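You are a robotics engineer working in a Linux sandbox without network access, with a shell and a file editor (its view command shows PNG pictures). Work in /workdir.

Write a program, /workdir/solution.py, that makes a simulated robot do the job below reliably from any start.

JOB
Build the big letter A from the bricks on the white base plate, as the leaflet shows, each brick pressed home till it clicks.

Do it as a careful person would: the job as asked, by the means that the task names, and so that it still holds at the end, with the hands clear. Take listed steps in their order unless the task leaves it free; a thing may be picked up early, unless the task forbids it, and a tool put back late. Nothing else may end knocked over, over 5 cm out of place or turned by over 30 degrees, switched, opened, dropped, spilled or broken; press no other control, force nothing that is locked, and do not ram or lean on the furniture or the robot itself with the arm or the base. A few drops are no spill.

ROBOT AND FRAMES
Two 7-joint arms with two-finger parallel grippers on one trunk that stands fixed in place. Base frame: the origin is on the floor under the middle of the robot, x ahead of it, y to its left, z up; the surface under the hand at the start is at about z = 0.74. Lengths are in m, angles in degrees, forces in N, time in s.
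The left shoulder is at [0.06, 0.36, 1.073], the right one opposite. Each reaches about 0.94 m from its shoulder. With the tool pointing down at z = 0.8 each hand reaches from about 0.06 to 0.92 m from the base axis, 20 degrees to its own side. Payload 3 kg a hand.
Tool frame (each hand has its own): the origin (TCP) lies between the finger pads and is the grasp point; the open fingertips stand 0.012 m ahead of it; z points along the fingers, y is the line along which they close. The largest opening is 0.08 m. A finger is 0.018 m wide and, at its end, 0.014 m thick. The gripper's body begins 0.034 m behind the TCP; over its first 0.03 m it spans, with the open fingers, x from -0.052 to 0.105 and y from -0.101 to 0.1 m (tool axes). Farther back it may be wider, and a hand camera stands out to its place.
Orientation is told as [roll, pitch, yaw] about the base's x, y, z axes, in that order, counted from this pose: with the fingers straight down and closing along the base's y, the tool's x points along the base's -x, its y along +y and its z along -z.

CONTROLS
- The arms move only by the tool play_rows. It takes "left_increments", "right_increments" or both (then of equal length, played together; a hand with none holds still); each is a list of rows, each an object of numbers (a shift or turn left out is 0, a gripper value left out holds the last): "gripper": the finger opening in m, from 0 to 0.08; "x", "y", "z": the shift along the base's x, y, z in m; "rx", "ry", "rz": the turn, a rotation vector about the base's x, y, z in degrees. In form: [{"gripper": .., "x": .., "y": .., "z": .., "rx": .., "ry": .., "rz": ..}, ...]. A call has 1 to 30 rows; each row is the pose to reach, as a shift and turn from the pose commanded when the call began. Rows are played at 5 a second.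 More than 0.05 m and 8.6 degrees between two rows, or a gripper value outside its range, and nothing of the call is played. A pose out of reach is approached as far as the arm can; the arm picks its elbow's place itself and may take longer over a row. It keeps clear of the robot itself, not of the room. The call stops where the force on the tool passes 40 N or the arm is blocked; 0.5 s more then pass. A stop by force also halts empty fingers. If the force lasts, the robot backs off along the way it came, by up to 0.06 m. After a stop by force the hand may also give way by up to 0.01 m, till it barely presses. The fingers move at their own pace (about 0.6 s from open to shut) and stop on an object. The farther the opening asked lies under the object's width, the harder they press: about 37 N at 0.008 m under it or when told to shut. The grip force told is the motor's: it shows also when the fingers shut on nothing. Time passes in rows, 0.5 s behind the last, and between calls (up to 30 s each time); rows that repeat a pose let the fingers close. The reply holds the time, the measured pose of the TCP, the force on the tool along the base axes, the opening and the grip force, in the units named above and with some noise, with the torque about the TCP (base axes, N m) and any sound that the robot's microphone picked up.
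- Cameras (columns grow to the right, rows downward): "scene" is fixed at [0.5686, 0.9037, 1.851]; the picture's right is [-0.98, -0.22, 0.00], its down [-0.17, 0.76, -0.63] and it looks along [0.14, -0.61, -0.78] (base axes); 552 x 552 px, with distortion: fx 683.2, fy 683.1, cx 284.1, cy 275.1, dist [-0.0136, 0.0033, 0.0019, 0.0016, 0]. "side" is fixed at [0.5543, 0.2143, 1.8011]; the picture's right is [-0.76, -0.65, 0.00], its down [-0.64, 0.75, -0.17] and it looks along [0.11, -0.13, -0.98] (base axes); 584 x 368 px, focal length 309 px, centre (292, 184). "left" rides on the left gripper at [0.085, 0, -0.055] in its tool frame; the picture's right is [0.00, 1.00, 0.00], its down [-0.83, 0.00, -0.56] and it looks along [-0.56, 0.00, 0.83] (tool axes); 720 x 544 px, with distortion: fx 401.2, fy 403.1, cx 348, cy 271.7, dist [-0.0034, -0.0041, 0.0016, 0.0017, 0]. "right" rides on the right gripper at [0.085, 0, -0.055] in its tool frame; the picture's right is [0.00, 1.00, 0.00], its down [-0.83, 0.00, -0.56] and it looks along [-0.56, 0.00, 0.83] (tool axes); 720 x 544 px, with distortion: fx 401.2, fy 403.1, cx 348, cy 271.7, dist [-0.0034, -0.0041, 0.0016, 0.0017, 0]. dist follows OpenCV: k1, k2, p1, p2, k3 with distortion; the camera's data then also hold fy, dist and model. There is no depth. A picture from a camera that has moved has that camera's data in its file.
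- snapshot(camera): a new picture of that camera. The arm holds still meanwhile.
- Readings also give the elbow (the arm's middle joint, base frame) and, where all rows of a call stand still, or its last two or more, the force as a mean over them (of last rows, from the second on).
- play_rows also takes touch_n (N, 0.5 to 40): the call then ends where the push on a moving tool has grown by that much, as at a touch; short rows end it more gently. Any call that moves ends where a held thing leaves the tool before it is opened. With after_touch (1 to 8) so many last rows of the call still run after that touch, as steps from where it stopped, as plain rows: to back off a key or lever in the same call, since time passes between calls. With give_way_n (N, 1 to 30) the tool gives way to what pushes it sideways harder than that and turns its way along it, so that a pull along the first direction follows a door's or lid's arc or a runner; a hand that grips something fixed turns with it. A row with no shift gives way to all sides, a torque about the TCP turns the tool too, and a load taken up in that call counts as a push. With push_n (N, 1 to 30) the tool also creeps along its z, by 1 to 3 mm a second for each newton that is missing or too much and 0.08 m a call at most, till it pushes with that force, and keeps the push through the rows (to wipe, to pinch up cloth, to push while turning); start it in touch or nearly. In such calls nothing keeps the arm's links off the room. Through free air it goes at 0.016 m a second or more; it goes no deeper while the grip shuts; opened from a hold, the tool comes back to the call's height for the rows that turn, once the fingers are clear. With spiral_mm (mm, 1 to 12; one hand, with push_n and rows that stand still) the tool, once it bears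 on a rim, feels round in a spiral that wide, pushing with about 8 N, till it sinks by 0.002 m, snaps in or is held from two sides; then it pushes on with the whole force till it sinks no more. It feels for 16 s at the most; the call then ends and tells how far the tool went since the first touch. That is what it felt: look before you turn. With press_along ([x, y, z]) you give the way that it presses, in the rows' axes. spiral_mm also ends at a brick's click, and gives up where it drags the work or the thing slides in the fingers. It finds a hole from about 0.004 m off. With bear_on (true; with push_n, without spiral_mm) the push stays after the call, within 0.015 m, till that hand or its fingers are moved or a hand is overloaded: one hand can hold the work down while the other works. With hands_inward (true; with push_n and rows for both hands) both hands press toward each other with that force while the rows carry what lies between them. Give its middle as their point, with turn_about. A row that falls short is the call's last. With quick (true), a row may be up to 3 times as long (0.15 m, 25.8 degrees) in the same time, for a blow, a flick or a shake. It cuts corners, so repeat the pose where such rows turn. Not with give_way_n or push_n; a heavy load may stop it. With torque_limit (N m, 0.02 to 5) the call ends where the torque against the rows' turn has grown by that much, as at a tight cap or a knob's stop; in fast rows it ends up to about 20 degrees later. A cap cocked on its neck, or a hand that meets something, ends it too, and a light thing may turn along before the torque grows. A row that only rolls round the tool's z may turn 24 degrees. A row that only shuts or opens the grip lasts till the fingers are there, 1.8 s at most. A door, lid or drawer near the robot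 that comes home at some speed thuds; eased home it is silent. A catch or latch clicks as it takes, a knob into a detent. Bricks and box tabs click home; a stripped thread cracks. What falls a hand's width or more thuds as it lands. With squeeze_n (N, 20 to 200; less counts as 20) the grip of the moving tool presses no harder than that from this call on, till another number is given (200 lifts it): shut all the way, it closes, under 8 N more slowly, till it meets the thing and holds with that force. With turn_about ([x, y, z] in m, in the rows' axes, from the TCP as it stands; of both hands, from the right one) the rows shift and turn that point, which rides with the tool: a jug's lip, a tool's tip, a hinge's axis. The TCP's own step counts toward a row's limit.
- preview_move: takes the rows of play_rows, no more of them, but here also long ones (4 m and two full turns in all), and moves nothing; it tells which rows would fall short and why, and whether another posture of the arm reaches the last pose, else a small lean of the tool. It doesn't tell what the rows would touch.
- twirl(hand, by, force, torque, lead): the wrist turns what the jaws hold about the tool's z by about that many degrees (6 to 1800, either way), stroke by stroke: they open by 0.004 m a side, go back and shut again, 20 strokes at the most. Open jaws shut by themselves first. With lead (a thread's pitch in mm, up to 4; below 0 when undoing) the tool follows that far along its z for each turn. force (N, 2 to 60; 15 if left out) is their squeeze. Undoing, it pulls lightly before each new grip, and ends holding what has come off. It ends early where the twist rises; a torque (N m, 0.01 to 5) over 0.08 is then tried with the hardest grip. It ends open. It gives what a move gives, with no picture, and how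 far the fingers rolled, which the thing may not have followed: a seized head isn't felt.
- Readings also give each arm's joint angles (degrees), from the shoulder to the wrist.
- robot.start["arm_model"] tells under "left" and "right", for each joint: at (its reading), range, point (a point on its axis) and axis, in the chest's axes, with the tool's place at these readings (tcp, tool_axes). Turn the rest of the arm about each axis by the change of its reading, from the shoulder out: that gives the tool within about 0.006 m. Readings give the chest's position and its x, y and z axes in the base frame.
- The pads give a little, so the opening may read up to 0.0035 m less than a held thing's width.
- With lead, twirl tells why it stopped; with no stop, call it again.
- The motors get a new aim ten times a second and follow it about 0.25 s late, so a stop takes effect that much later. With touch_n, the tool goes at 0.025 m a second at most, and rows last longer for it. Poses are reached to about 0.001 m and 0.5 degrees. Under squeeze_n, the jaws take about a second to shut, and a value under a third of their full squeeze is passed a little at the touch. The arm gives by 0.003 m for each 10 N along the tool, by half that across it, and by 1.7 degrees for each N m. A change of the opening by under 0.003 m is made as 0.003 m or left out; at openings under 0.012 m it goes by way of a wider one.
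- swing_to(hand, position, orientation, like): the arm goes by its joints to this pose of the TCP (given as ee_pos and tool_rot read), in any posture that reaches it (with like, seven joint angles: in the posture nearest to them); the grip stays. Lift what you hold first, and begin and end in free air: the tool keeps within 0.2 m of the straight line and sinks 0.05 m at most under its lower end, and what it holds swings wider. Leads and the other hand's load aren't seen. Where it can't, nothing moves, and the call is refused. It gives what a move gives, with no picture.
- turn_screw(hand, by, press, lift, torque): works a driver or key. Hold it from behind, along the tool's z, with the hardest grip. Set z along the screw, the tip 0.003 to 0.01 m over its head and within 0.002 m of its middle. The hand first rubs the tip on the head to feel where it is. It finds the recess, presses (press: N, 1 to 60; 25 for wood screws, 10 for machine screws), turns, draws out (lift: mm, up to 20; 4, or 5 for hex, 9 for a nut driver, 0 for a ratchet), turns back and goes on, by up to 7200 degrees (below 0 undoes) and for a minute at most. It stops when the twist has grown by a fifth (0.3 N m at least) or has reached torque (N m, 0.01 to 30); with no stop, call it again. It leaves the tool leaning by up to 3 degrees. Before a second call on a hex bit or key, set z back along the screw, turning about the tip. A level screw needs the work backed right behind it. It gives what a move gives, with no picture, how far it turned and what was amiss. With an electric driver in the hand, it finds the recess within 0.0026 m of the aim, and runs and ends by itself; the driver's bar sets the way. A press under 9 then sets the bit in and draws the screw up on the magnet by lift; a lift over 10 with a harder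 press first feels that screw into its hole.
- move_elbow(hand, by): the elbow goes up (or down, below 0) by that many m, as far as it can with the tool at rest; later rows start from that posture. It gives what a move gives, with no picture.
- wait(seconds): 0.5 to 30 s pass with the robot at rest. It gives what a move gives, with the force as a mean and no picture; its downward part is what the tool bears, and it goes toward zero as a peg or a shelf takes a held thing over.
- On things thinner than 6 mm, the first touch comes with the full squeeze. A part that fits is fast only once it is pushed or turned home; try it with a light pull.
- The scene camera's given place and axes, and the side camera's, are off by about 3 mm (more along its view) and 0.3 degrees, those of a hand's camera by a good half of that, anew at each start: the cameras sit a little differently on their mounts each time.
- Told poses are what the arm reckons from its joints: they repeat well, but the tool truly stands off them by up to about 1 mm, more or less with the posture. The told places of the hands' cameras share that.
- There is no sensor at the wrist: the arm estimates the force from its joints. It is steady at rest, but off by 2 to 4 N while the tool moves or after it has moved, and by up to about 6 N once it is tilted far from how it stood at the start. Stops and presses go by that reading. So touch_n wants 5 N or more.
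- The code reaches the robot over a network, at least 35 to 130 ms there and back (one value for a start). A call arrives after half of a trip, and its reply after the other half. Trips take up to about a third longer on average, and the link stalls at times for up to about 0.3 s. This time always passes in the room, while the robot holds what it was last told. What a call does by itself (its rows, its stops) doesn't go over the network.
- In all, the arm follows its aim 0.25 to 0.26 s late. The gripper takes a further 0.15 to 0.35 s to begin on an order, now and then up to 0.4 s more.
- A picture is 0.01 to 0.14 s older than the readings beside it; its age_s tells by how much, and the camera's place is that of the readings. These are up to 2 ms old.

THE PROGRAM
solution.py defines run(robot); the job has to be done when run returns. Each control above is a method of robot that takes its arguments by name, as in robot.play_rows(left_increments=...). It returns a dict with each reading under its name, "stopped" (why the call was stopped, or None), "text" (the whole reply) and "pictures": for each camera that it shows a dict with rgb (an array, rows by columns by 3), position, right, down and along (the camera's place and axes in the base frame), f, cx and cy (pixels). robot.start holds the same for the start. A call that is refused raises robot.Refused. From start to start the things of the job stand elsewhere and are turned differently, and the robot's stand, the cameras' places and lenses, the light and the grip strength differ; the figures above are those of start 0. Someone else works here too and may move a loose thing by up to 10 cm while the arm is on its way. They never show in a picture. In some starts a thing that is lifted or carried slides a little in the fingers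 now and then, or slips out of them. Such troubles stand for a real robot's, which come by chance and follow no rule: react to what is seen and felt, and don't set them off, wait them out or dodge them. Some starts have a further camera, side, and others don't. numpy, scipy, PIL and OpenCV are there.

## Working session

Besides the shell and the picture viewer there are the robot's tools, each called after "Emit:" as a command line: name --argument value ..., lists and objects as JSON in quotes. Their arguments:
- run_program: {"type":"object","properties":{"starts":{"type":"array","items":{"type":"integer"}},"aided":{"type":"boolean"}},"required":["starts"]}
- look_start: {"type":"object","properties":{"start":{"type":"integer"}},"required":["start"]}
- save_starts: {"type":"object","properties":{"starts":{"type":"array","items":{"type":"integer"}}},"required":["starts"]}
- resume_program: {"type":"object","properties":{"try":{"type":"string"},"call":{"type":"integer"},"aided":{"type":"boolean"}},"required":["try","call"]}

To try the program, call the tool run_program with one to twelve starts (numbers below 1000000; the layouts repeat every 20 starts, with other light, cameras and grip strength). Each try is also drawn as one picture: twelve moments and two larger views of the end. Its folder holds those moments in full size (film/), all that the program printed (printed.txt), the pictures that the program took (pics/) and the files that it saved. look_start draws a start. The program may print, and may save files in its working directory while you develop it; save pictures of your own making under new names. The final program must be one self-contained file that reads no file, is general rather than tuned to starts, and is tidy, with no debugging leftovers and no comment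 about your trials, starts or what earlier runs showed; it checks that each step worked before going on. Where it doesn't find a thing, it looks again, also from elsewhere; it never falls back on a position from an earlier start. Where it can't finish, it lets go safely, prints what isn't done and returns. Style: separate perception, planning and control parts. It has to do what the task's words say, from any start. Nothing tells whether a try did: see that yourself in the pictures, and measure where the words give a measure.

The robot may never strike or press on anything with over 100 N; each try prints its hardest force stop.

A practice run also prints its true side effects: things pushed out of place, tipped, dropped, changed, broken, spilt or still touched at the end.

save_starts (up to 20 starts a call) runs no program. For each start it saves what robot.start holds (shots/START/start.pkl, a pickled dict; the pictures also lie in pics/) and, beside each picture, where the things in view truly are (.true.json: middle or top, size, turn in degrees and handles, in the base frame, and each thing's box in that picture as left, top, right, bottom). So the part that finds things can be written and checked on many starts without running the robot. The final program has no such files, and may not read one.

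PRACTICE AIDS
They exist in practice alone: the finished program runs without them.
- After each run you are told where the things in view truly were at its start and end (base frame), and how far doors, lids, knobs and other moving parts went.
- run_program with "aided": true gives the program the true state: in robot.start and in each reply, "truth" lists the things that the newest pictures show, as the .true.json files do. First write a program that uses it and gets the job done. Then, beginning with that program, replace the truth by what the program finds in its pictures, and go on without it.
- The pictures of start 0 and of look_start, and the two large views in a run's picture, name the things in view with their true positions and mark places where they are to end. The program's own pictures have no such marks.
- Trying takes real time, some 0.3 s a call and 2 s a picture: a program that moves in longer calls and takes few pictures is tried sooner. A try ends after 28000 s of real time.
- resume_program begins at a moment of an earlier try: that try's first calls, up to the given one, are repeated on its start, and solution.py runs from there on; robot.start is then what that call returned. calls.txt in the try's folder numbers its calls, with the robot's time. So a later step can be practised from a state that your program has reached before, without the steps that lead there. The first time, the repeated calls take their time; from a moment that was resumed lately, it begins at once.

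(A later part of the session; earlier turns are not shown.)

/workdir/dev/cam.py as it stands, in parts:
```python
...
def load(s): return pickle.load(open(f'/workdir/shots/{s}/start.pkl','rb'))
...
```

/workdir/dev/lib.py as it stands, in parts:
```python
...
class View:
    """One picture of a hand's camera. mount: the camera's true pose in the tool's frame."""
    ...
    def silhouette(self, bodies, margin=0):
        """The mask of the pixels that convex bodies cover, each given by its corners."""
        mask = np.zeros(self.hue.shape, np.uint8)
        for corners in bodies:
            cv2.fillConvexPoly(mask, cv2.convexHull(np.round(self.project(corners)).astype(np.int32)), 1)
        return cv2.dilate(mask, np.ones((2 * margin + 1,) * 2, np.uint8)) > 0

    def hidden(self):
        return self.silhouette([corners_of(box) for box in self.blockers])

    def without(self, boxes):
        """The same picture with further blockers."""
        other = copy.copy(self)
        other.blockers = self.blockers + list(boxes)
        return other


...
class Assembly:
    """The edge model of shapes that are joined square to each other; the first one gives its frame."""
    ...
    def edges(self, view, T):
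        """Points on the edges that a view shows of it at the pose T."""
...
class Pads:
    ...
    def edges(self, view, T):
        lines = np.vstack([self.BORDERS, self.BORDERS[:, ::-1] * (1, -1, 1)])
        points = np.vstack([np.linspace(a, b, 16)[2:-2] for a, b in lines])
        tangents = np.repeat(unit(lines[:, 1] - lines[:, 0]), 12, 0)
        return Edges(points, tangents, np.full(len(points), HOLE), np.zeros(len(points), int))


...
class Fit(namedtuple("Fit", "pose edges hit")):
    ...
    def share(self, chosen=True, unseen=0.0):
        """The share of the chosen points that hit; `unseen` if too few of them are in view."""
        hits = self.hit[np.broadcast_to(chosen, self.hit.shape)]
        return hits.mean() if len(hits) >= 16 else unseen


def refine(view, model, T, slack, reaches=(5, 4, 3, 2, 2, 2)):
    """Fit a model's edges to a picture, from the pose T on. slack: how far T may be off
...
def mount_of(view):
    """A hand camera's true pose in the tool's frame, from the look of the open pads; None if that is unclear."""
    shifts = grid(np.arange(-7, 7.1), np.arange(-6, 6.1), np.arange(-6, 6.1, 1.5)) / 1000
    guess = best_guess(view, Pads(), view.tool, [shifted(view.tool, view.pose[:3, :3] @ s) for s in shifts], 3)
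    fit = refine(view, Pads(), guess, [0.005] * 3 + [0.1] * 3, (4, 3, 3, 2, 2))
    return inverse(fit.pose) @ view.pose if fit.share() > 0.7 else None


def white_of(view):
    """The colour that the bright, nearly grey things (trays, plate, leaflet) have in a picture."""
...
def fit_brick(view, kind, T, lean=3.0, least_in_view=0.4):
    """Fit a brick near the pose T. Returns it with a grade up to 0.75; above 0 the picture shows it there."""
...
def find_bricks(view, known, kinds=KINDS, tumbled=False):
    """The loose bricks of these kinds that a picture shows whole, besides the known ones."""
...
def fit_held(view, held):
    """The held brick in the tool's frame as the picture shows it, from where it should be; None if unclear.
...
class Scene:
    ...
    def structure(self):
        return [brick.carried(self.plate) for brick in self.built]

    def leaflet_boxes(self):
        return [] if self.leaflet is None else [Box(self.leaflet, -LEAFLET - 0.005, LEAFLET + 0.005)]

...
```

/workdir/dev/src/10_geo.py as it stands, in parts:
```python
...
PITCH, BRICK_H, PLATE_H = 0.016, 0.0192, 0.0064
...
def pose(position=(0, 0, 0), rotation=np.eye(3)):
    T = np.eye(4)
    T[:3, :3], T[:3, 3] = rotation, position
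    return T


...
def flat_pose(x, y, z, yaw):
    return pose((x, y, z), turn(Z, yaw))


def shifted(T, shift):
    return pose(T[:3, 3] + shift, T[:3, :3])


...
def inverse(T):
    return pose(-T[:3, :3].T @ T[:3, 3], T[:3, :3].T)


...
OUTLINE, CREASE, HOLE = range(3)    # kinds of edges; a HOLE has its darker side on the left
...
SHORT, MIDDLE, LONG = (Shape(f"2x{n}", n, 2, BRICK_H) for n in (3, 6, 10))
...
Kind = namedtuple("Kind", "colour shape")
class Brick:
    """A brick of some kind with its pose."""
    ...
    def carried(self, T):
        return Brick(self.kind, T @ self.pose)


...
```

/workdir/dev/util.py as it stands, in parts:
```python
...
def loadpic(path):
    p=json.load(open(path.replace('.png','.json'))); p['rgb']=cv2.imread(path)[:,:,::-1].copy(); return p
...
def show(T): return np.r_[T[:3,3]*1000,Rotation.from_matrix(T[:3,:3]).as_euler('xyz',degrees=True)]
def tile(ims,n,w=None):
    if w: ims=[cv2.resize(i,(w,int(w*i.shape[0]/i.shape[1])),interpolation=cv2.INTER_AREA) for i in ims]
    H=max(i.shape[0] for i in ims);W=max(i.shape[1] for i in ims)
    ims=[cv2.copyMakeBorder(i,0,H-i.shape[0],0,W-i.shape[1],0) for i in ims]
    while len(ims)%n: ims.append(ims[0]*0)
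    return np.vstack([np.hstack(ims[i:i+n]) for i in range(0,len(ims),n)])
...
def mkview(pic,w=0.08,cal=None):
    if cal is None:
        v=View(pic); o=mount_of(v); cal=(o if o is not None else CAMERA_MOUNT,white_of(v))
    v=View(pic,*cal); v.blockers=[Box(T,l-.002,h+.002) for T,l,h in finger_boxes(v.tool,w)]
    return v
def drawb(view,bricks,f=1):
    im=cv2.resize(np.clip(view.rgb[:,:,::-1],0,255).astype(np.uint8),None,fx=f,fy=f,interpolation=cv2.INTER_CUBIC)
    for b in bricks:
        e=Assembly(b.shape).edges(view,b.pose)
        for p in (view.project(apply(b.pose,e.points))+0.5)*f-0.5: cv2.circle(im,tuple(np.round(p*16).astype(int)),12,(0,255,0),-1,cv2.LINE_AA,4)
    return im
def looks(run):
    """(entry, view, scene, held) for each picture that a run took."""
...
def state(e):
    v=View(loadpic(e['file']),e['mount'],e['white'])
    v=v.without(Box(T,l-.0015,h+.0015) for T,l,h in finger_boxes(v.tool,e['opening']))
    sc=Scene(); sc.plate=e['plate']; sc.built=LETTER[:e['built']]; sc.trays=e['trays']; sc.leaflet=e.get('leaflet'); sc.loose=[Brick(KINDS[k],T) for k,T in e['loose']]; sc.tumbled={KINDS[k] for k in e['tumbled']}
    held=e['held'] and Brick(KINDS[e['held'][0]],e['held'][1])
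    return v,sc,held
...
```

View /workdir/runs/038_start116/film.png

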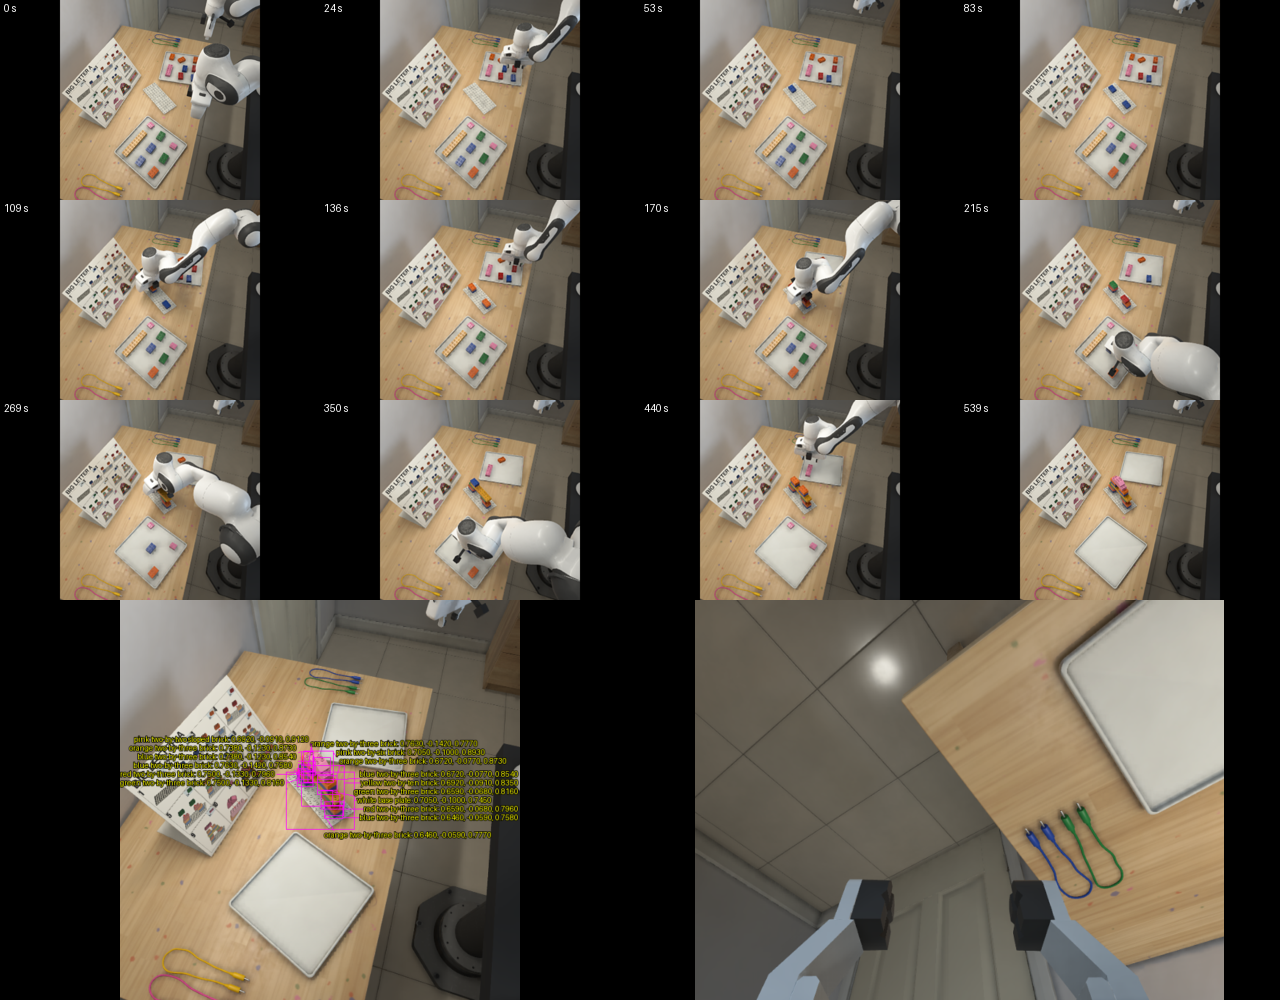

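```bash
cd /workdir/runs/038_start116; ls; grep -n -E "snapshot" calls.txt | awk '{printf "%s ", $1} END{print ""}' | cut -c1-1500; sed -n '215,275p' calls.txt | cut -c1-150; ls pics | grep png | tr '\n' ' '
```

```text
calls.txt
film
film.png
pics
printed.txt
solution.py
3:3 6:6 9:9 13:13 17:17 20:20 24:24 27:27 34:34 36:36 43:43 48:48 51:51 58:58 60:60 67:67 73:73 76:76 83:83 85:85 92:92 96:96 99:99 106:106 108:108 115:115 119:119 122:122 129:129 131:131 138:138 142:142 145:145 152:152 154:154 161:161 165:165 168:168 175:175 177:177 184:184 189:189 192:192 199:199 201:201 208:208 212:212 215:215 222:222 226:226 230:230 232:232 239:239 241:241 259:259 263:263 267:267 270:270 277:277 279:279 286:286 291:291 294:294 301:301 303:303 310:310 315:315 318:318 325:325 327:327 334:334 339:339 342:342 349:349 351:351 358:358 364:364 367:367 374:374 376:376 396:396 400:400 403:403 410:410 412:412 419:419 423:423 426:426 433:433 435:435 442:442 
215 233.4 s snapshot
216 233.6 s preview_move
217 234.8 s play_rows
218 236.6 s play_rows
219 238.2 s play_rows
220 238.3 s preview_move
221 242.0 s play_rows
222 242.1 s snapshot
223 246.7 s play_rows
224 246.8 s preview_move
225 249.9 s play_rows
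226 250.0 s snapshot
227 254.5 s play_rows
228 254.5 s preview_move
229 259.4 s play_rows
230 259.5 s snapshot
231 261.9 s play_rows
232 262.0 s snapshot
233 262.9 s play_rows
234 266.6 s play_rows
235 267.8 s play_rows
236 268.9 s play_rows
237 269.9 s play_rows
238 270.6 s play_rows
239 270.7 s snapshot
240 271.5 s play_rows
241 271.5 s snapshot
242 272.3 s play_rows
243 275.4 s play_rows
244 276.5 s play_rows
245 277.6 s play_rows
246 278.9 s play_rows
247 280.5 s play_rows
248 283.6 s play_rows
249 286.6 s play_rows
250 288.1 s play_rows
251 289.6 s play_rows
252 290.6 s play_rows
253 291.5 s play_rows
254 293.4 s play_rows
255 295.9 s play_rows
256 298.6 s play_rows
257 299.6 s play_rows
258 300.3 s play_rows
259 300.4 s snapshot
260 304.6 s play_rows
261 304.8 s preview_move
262 307.9 s play_rows
263 308.0 s snapshot
264 310.0 s preview_move
265 310.0 s preview_move
266 314.6 s play_rows
267 314.6 s snapshot
268 314.8 s preview_move
269 315.9 s play_rows
270 315.9 s snapshot
271 316.1 s preview_move
272 317.4 s play_rows
273 319.1 s play_rows
274 320.8 s play_rows
275 320.8 s preview_move
000_left.png 000_right.png 000_scene.png 000_side.png 003_left.png 007_right.png 011_left.png 016_right.png 021_right.png 024_right.png 028_right.png 031_right.png 040_right.png 042_right.png 050_right.png 057_left.png 060_left.png 068_left.png 070_left.png 079_left.png 087_right.png 090_right.png 098_right.png 100_right.png 109_right.png 113_right.png 116_right.png 125_right.png 127_right.png 135_right.png 139_right.png 143_right.png 151_right.png 153_right.png 161_right.png 165_right.png 168_right.png 176_right.png 178_right.png 186_right.png 190_right.png 194_right.png 201_right.png 204_right.png 211_right.png 217_left.png 220_left.png 228_left.png 230_left.png 238_left.png 242_left.png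 245_left.png 253_left.png 257_right.png 262_left.png 264_left.png 272_left.png 274_left.png 294_left.png 298_right.png 303_right.png 306_right.png 313_right.png 315_right.png 323_right.png 328_left.png 331_left.png 339_left.png 341_left.png 348_left.png 354_right.png 357_right.png 364_right.png 366_right.png 374_right.png 379_left.png 382_left.png 390_left.png 392_left.png 399_left.png 406_right.png 409_right.png 416_right.png 418_right.png 439_right.png 443_right.png 446_right.png 454_right.png 456_right.png 463_right.png 467_right.png 470_right.png 478_right.png 480_right.png 487_right.png 
```

```bash
cd /workdir/dev; python - <<'EOF'
from util import *
d='/workdir/runs/038_start116/pics/'
fs=['238_left','242_left','245_left','253_left','257_right','262_left','264_left','294_left','298_right']
ims=[]
for f in fs:
    im=cv2.imread(d+f+'.png'); cv2.putText(im,f,(10,30),0,1,(255,255,255),2); ims.append(im)
cv2.imwrite('a.png',tile(ims,3,600))
EOF
```

```text
(no output)
```

View /workdir/dev/a.png

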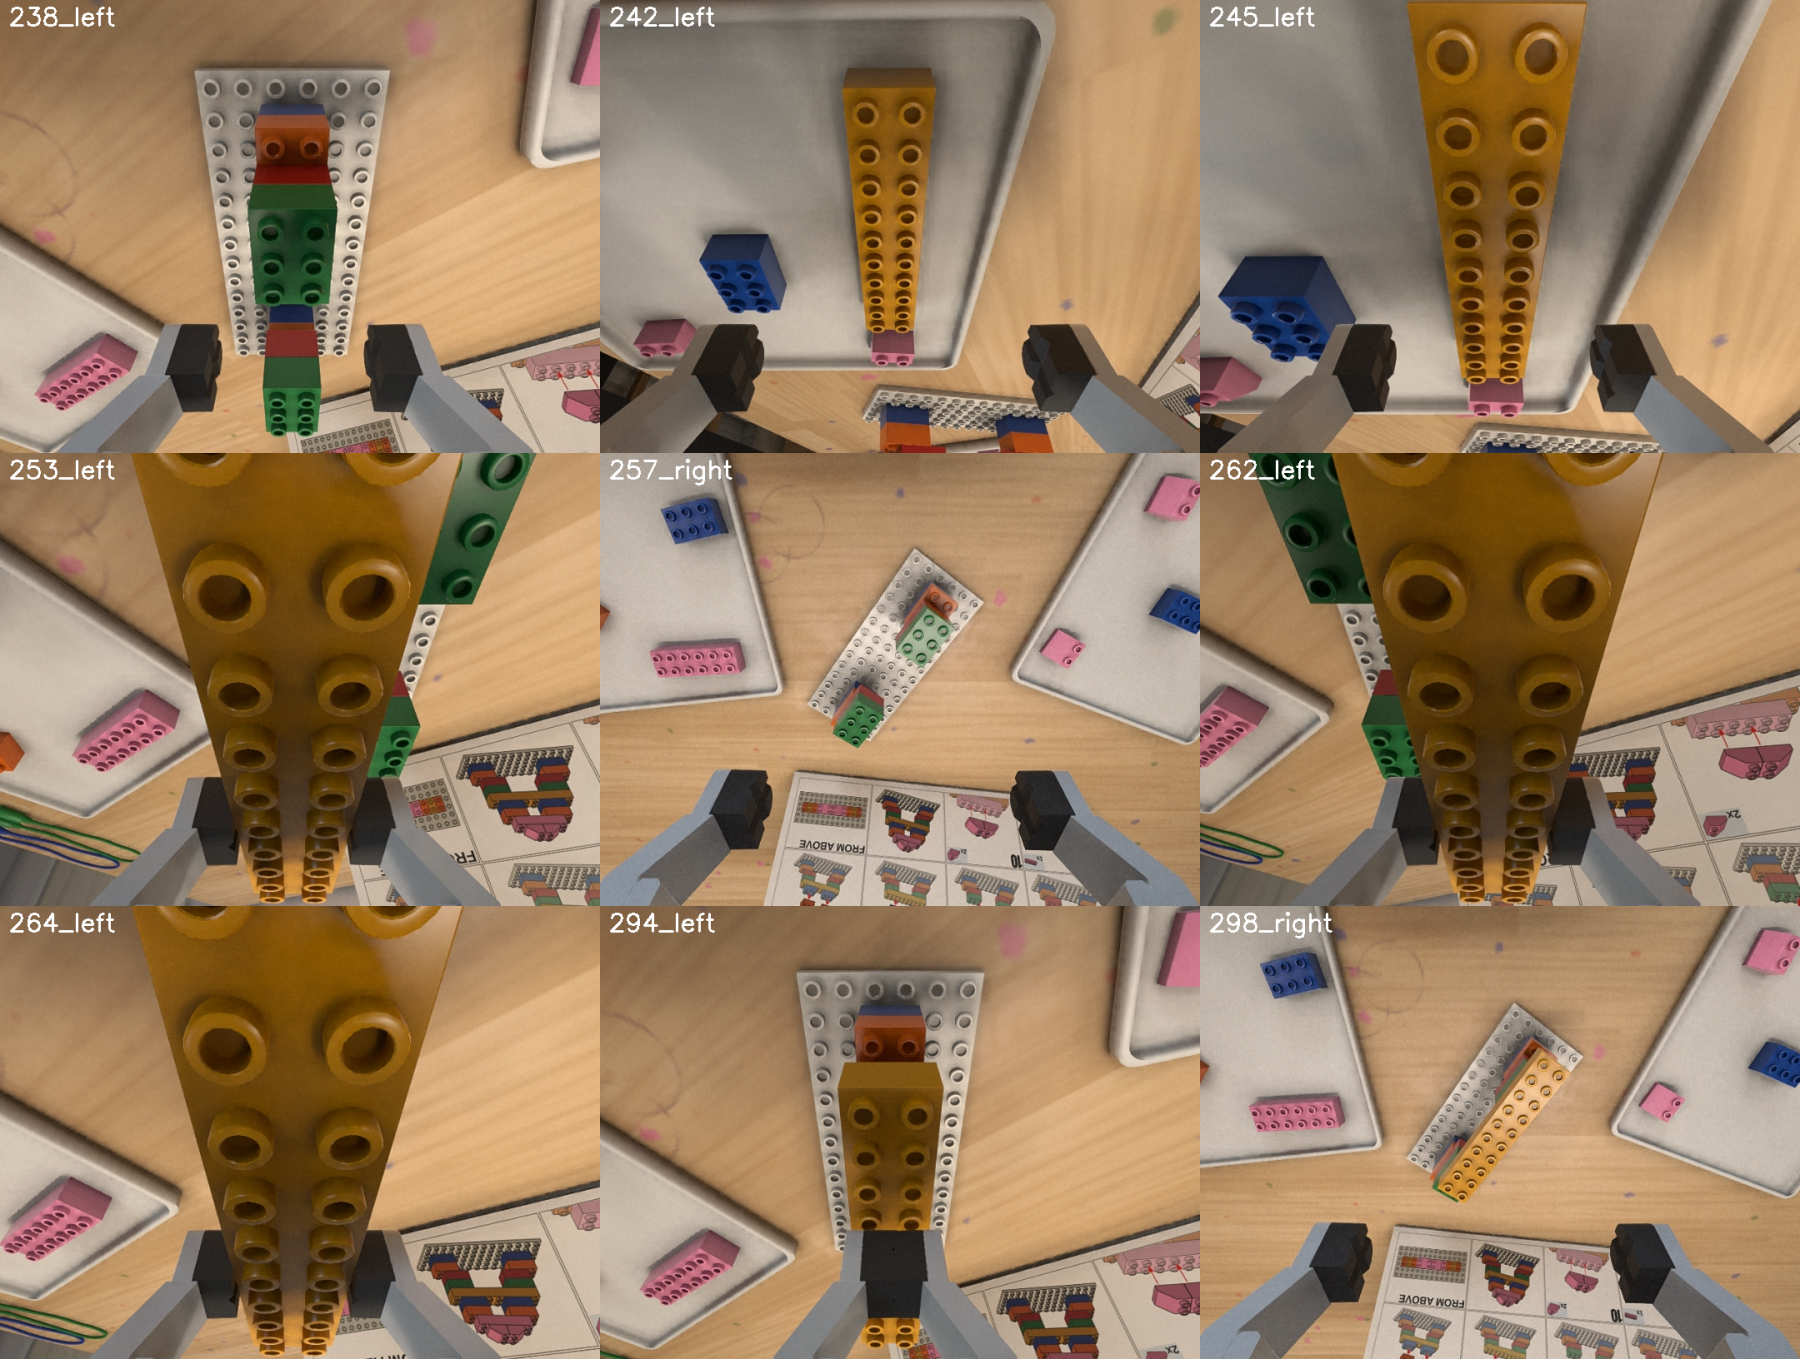

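```bash
cd /workdir/dev; export OMP_NUM_THREADS=1 OPENBLAS_NUM_THREADS=1; cat > t39.py <<'EOF'
from util import *
d='/workdir/runs/038_start116/pics/'
v0=View(loadpic(d+'003_left.png')); cal=(mount_of(v0),white_of(v0))
yel=Kind('yellow',LONG)
true=flat_pose(0.739,0.218,0.745,-111)
v=mkview(loadpic(d+'242_left.png'),0.08,cal)
b=find_bricks(v,[],[yel])[0]; print('242',show(b.pose),'tool',show(v.tool))
v=mkview(loadpic(d+'245_left.png'),0.06,cal)
b,g=fit_brick(v,yel,b.pose); print('245',show(b.pose),g,'tool',show(v.tool))
pick=shifted(v.tool,-0.032*Z)
held=b.carried(inverse(pick)); print('hold',show(inverse(held.pose)))
ims=[drawb(v,[b])]
for f in ('253','262','264'):
    v=mkview(loadpic(d+f+'_left.png'),0.031,cal)
    ims.append(drawb(v,[held.carried(v.tool)]))
    h=fit_held(v,held); print(f,'hold',h and show(inverse(h.pose)),'tool',show(v.tool))
    for k in (-1,0,1):
        fit=refine(v,Assembly(LONG),v.tool@h.pose@pose(k*PITCH*X),[.003]*3+[2]*3,(3,2,2)); print('    ',k,round(fit.share(),2),round(fit.share(fit.edges.kinds==HOLE),2),len(fit.hit))
    held=h
    ims.append(drawb(v,[held.carried(v.tool)]))
cv2.imwrite('a.png',tile(ims[:3]+ims[4:5]+ims[6:7],3,600))
EOF
python t39.py
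```

```text
242 [738.88 218.52 744.54   0.15  -0.26  68.44] tool [ 751.98  248.12  839.38 -179.91    9.56   68.38]
245 [733.49 203.42 744.95   0.02  -0.23  68.4 ] 0.2883584950874667 tool [ 739.12  218.64  795.4  -179.88    9.51   68.42]
hold [  16.29    0.38   18.37 -179.9     9.74    0.01]
253 hold [  16.21    0.07   19.2  -179.92    9.72   -0.11] tool [ 682.06 -135.69  882.24  179.92    9.6   144.3 ]
     -1 0.75 0.9 335
     0 0.74 0.88 441
     1 0.72 0.82 552
262 hold [  16.17    0.09   19.16 -179.92    9.69   -0.11] tool [ 733.57  -62.97  882.28 -179.61    9.81  144.89]
     -1 0.75 0.92 335
     0 0.78 0.92 441
     1 0.74 0.84 553
264 hold [  16.23    0.08   19.19 -179.94    9.69   -0.09] tool [ 706.21  -99.84  850.43 -179.82    9.47  144.38]
     -1 0.71 0.89 335
     0 0.73 0.88 428
     1 0.71 0.81 552
```

View /workdir/dev/a.png

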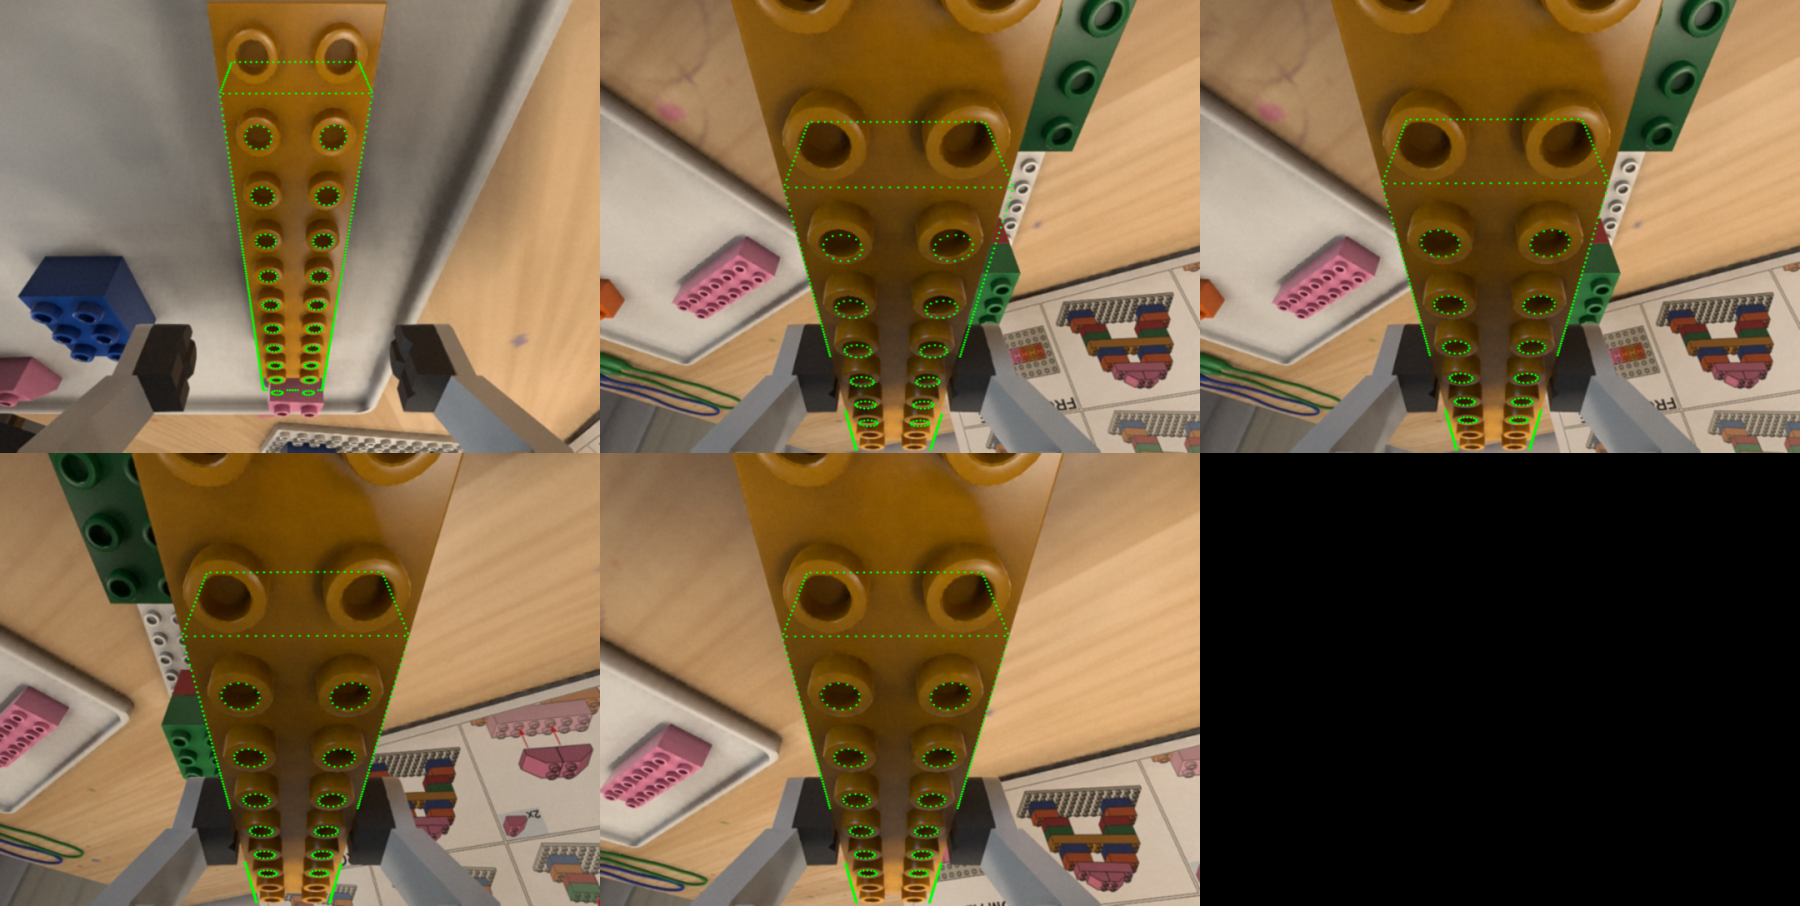

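```bash
cd /workdir/dev; export OMP_NUM_THREADS=1 OPENBLAS_NUM_THREADS=1; cat > t40.py <<'EOF'
from util import *
import collections
def evidence(view, brick, way):
    seen, mask = ~view.hidden(), view.masks[brick.kind.colour]
    hulls = brick.hull, brick.hull + PITCH * brick.pose[:3, :3] @ way
    own, other = (view.silhouette([hull]) & seen for hull in hulls)
    lost, gained = (part & ~view.silhouette([hull], 2) for part, hull in zip((own, other), hulls[::-1]))
    body = mask[own & other].mean() if (own&other).any() else 0
    f=lambda r: mask[r].mean()/max(body,0.01) if r.sum()>100 else np.nan
    return body, f(gained), 1-f(lost)
R=[]
for run in sorted(os.path.basename(r) for p in sys.argv[1:] for r in glob.glob('/workdir/runs/'+p)):
    try: L=looks(run)
    except Exception: continue
    for i,e in enumerate(L[:-1]):
        if e['by'] not in('close_in','hover','set_on','confirm'): continue
        v,sc,h=state(e); n=L[i+1]
        if e['by']=='close_in':
            if n['by'] not in ('close_in',): # second look: use own prior
                pass
            v=v.without([b.box for b in sc.structure()]+sc.leaflet_boxes())
            bs=[b for b in sc.loose if np.linalg.norm(b.middle-v.tool[:3,3])<0.11]
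            if not bs: continue
            b=min(bs,key=lambda b:np.linalg.norm(b.middle-v.tool[:3,3]))
            v=v.without(o.box for o in sc.loose if o is not b)
            b2,g=fit_brick(v,b.kind,b.pose)
            if g<0: continue
            if np.linalg.norm(b2.middle-b.middle)>0.008: print('jump',run,e['call'],b.name,np.round(1000*(b2.middle-b.middle)),round(g,2))
            b=b2
        elif e['by']=='confirm':
            *o,b=sc.structure(); v=v.without(x.box for x in o)
        else:
            b=h.carried(v.tool); v=v.without(x.box for x in sc.structure())
        if b.shape.sloped: continue
        for w in (X,-X):
            right=evidence(v,b,w); wrong=evidence(v,Brick(b.kind,b.pose@pose(-PITCH*w)),w)
            R.append((run,e['call'],e['by'],b.name,right,wrong))
pickle.dump(R,open('ev.pkl','wb'))
EOF
time python t40.py '033*' '034*' '035*' '037*' '029*' '030*' '032*'; cat > t41.py <<'EOF'
import pickle,numpy as np,collections,warnings
warnings.simplefilter('ignore')
R=pickle.load(open('ev.pkl','rb'))
for by in('close_in','hover','set_on','confirm'):
  for nm in('2x3','2x6','2x10'):
    S=[r for r in R if r[2]==by and nm+' ' in r[3]]
    a=np.array([np.nanmean(r[4][1:]) for r in S]); b=np.array([np.nanmean(r[5][1:]) for r in S]); body=np.array([r[4][0] for r in S])
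    print(by,nm,len(S),'body min %.2f'%np.nanmin(body),'right: nan',np.isnan(a).sum(),np.nanpercentile(a,[50,99,100]).round(2),'wrong: nan',np.isnan(b).sum(),np.nanpercentile(b,[0,1,5,50]).round(2))
for r in R:
    if np.nanmean(r[4][1:])>0.4: print(r[:4],np.round(r[4],2))
EOF
python t41.py
```

```text
close_in 2x3 1134 body min 0.89 right: nan 0 [0.01 0.09 0.14] wrong: nan 0 [0.86 0.91 0.95 0.99]
close_in 2x6 100 body min 0.93 right: nan 0 [0.01 0.18 0.19] wrong: nan 0 [0.81 0.82 0.93 0.99]
close_in 2x10 100 body min 0.71 right: nan 0 [0.08 0.19 0.31] wrong: nan 0 [0.69 0.81 0.83 0.92]
hover 2x3 700 body min 0.61 right: nan 0 [0.03 0.21 0.45] wrong: nan 0 [0.55 0.79 0.86 0.97]
hover 2x6 58 body min 0.79 right: nan 0 [0.03 0.39 0.57] wrong: nan 0 [0.43 0.61 0.84 0.97]
hover 2x10 90 body min 0.83 right: nan 0 [0.   0.18 0.26] wrong: nan 0 [0.74 0.82 0.85 1.  ]
set_on 2x3 700 body min 0.56 right: nan 3 [0.02 0.24 0.36] wrong: nan 3 [0.64 0.76 0.86 0.98]
set_on 2x6 58 body min 0.74 right: nan 0 [0.04 0.42 0.64] wrong: nan 0 [0.36 0.58 0.79 0.96]
set_on 2x10 84 body min 0.80 right: nan 0 [0.   0.44 0.44] wrong: nan 0 [0.56 0.56 0.57 1.  ]
confirm 2x3 552 body min 0.40 right: nan 0 [0.02 0.23 0.32] wrong: nan 0 [0.68 0.77 0.85 0.98]
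confirm 2x6 74 body min 0.80 right: nan 0 [0.05 0.26 0.4 ] wrong: nan 0 [0.6  0.74 0.82 0.95]
confirm 2x10 46 body min 0.33 right: nan 12 [0.01 1.19 1.25] wrong: nan 12 [-0.25 -0.19 -0.01  0.99]
('033_start100', 151, 'hover', 'red 2x3 brick') [1.   0.09 0.72]
('033_start100', 303, 'hover', 'blue 2x3 brick') [0.98 0.08 0.81]
('033_start92', 214, 'set_on', 'yellow 2x10 brick') [0.96  nan 0.42]
('033_start92', 224, 'set_on', 'yellow 2x10 brick') [0.96  nan 0.44]
('033_start92', 234, 'set_on', 'yellow 2x10 brick') [0.96  nan 0.44]
('033_start92', 244, 'set_on', 'yellow 2x10 brick') [0.96  nan 0.42]
('033_start92', 254, 'set_on', 'yellow 2x10 brick') [0.95  nan 0.43]
('033_start94', 261, 'set_on', 'yellow 2x10 brick') [0.9 nan 0.4]
('033_start94', 282, 'set_on', 'yellow 2x10 brick') [0.91  nan 0.42]
('033_start94', 314, 'confirm', 'yellow 2x10 brick') [0.63 0.94 1.  ]
('033_start95', 252, 'confirm', 'yellow 2x10 brick') [0.87 0.   0.82]
('034_start92', 307, 'set_on', 'yellow 2x10 brick') [0.96  nan 0.43]
('034_start92', 317, 'set_on', 'yellow 2x10 brick') [0.95  nan 0.44]
('034_start94', 337, 'set_on', 'yellow 2x10 brick') [0.91  nan 0.41]
('034_start94', 368, 'confirm', 'yellow 2x10 brick') [0.69 1.25  nan]
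('034_start94', 526, 'hover', 'pink 2x6 brick') [0.92  nan 0.57]
('034_start94', 528, 'set_on', 'pink 2x6 brick') [0.87  nan 0.64]
('035_start94', 388, 'set_on', 'yellow 2x10 brick') [0.89  nan 0.4 ]
('035_start94', 422, 'confirm', 'yellow 2x10 brick') [0.86 1.17 0.03]
('035_start94', 422, 'confirm', 'yellow 2x10 brick') [0.85 1.07  nan]
('037_start112', 235, 'set_on', 'yellow 2x10 brick') [0.94  nan 0.44]
real	1m44.429s
user	1m38.028s
sys	0m4.613s
```

```bash
cd /workdir/dev; export OMP_NUM_THREADS=1 OPENBLAS_NUM_THREADS=1; cat > t42.py <<'EOF'
from util import *
ims=[]
for a in sys.argv[1:]:
    run,c=a.split(':'); e=next(e for e in looks(run) if e['call']==int(c))
    v,sc,h=state(e)
    if e['by']=='confirm': *o,b=sc.structure(); v=v.without(x.box for x in o)
    else: b=h.carried(v.tool); v=v.without(x.box for x in sc.structure())
    im=drawb(v,[b]); m=im.copy(); m[v.masks[b.kind.colour]]=(255,255,0); m[v.hidden()]//=2
    cv2.putText(im,a,(10,530),0,0.8,(255,255,255),2); ims+=[im,m]
cv2.imwrite('a.png',tile(ims,4,480))
EOF
python t42.py 033_start94:314 034_start94:368 035_start94:422 034_start94:528 033_start92:224 033_start95:252
```

```text
(no output)
```

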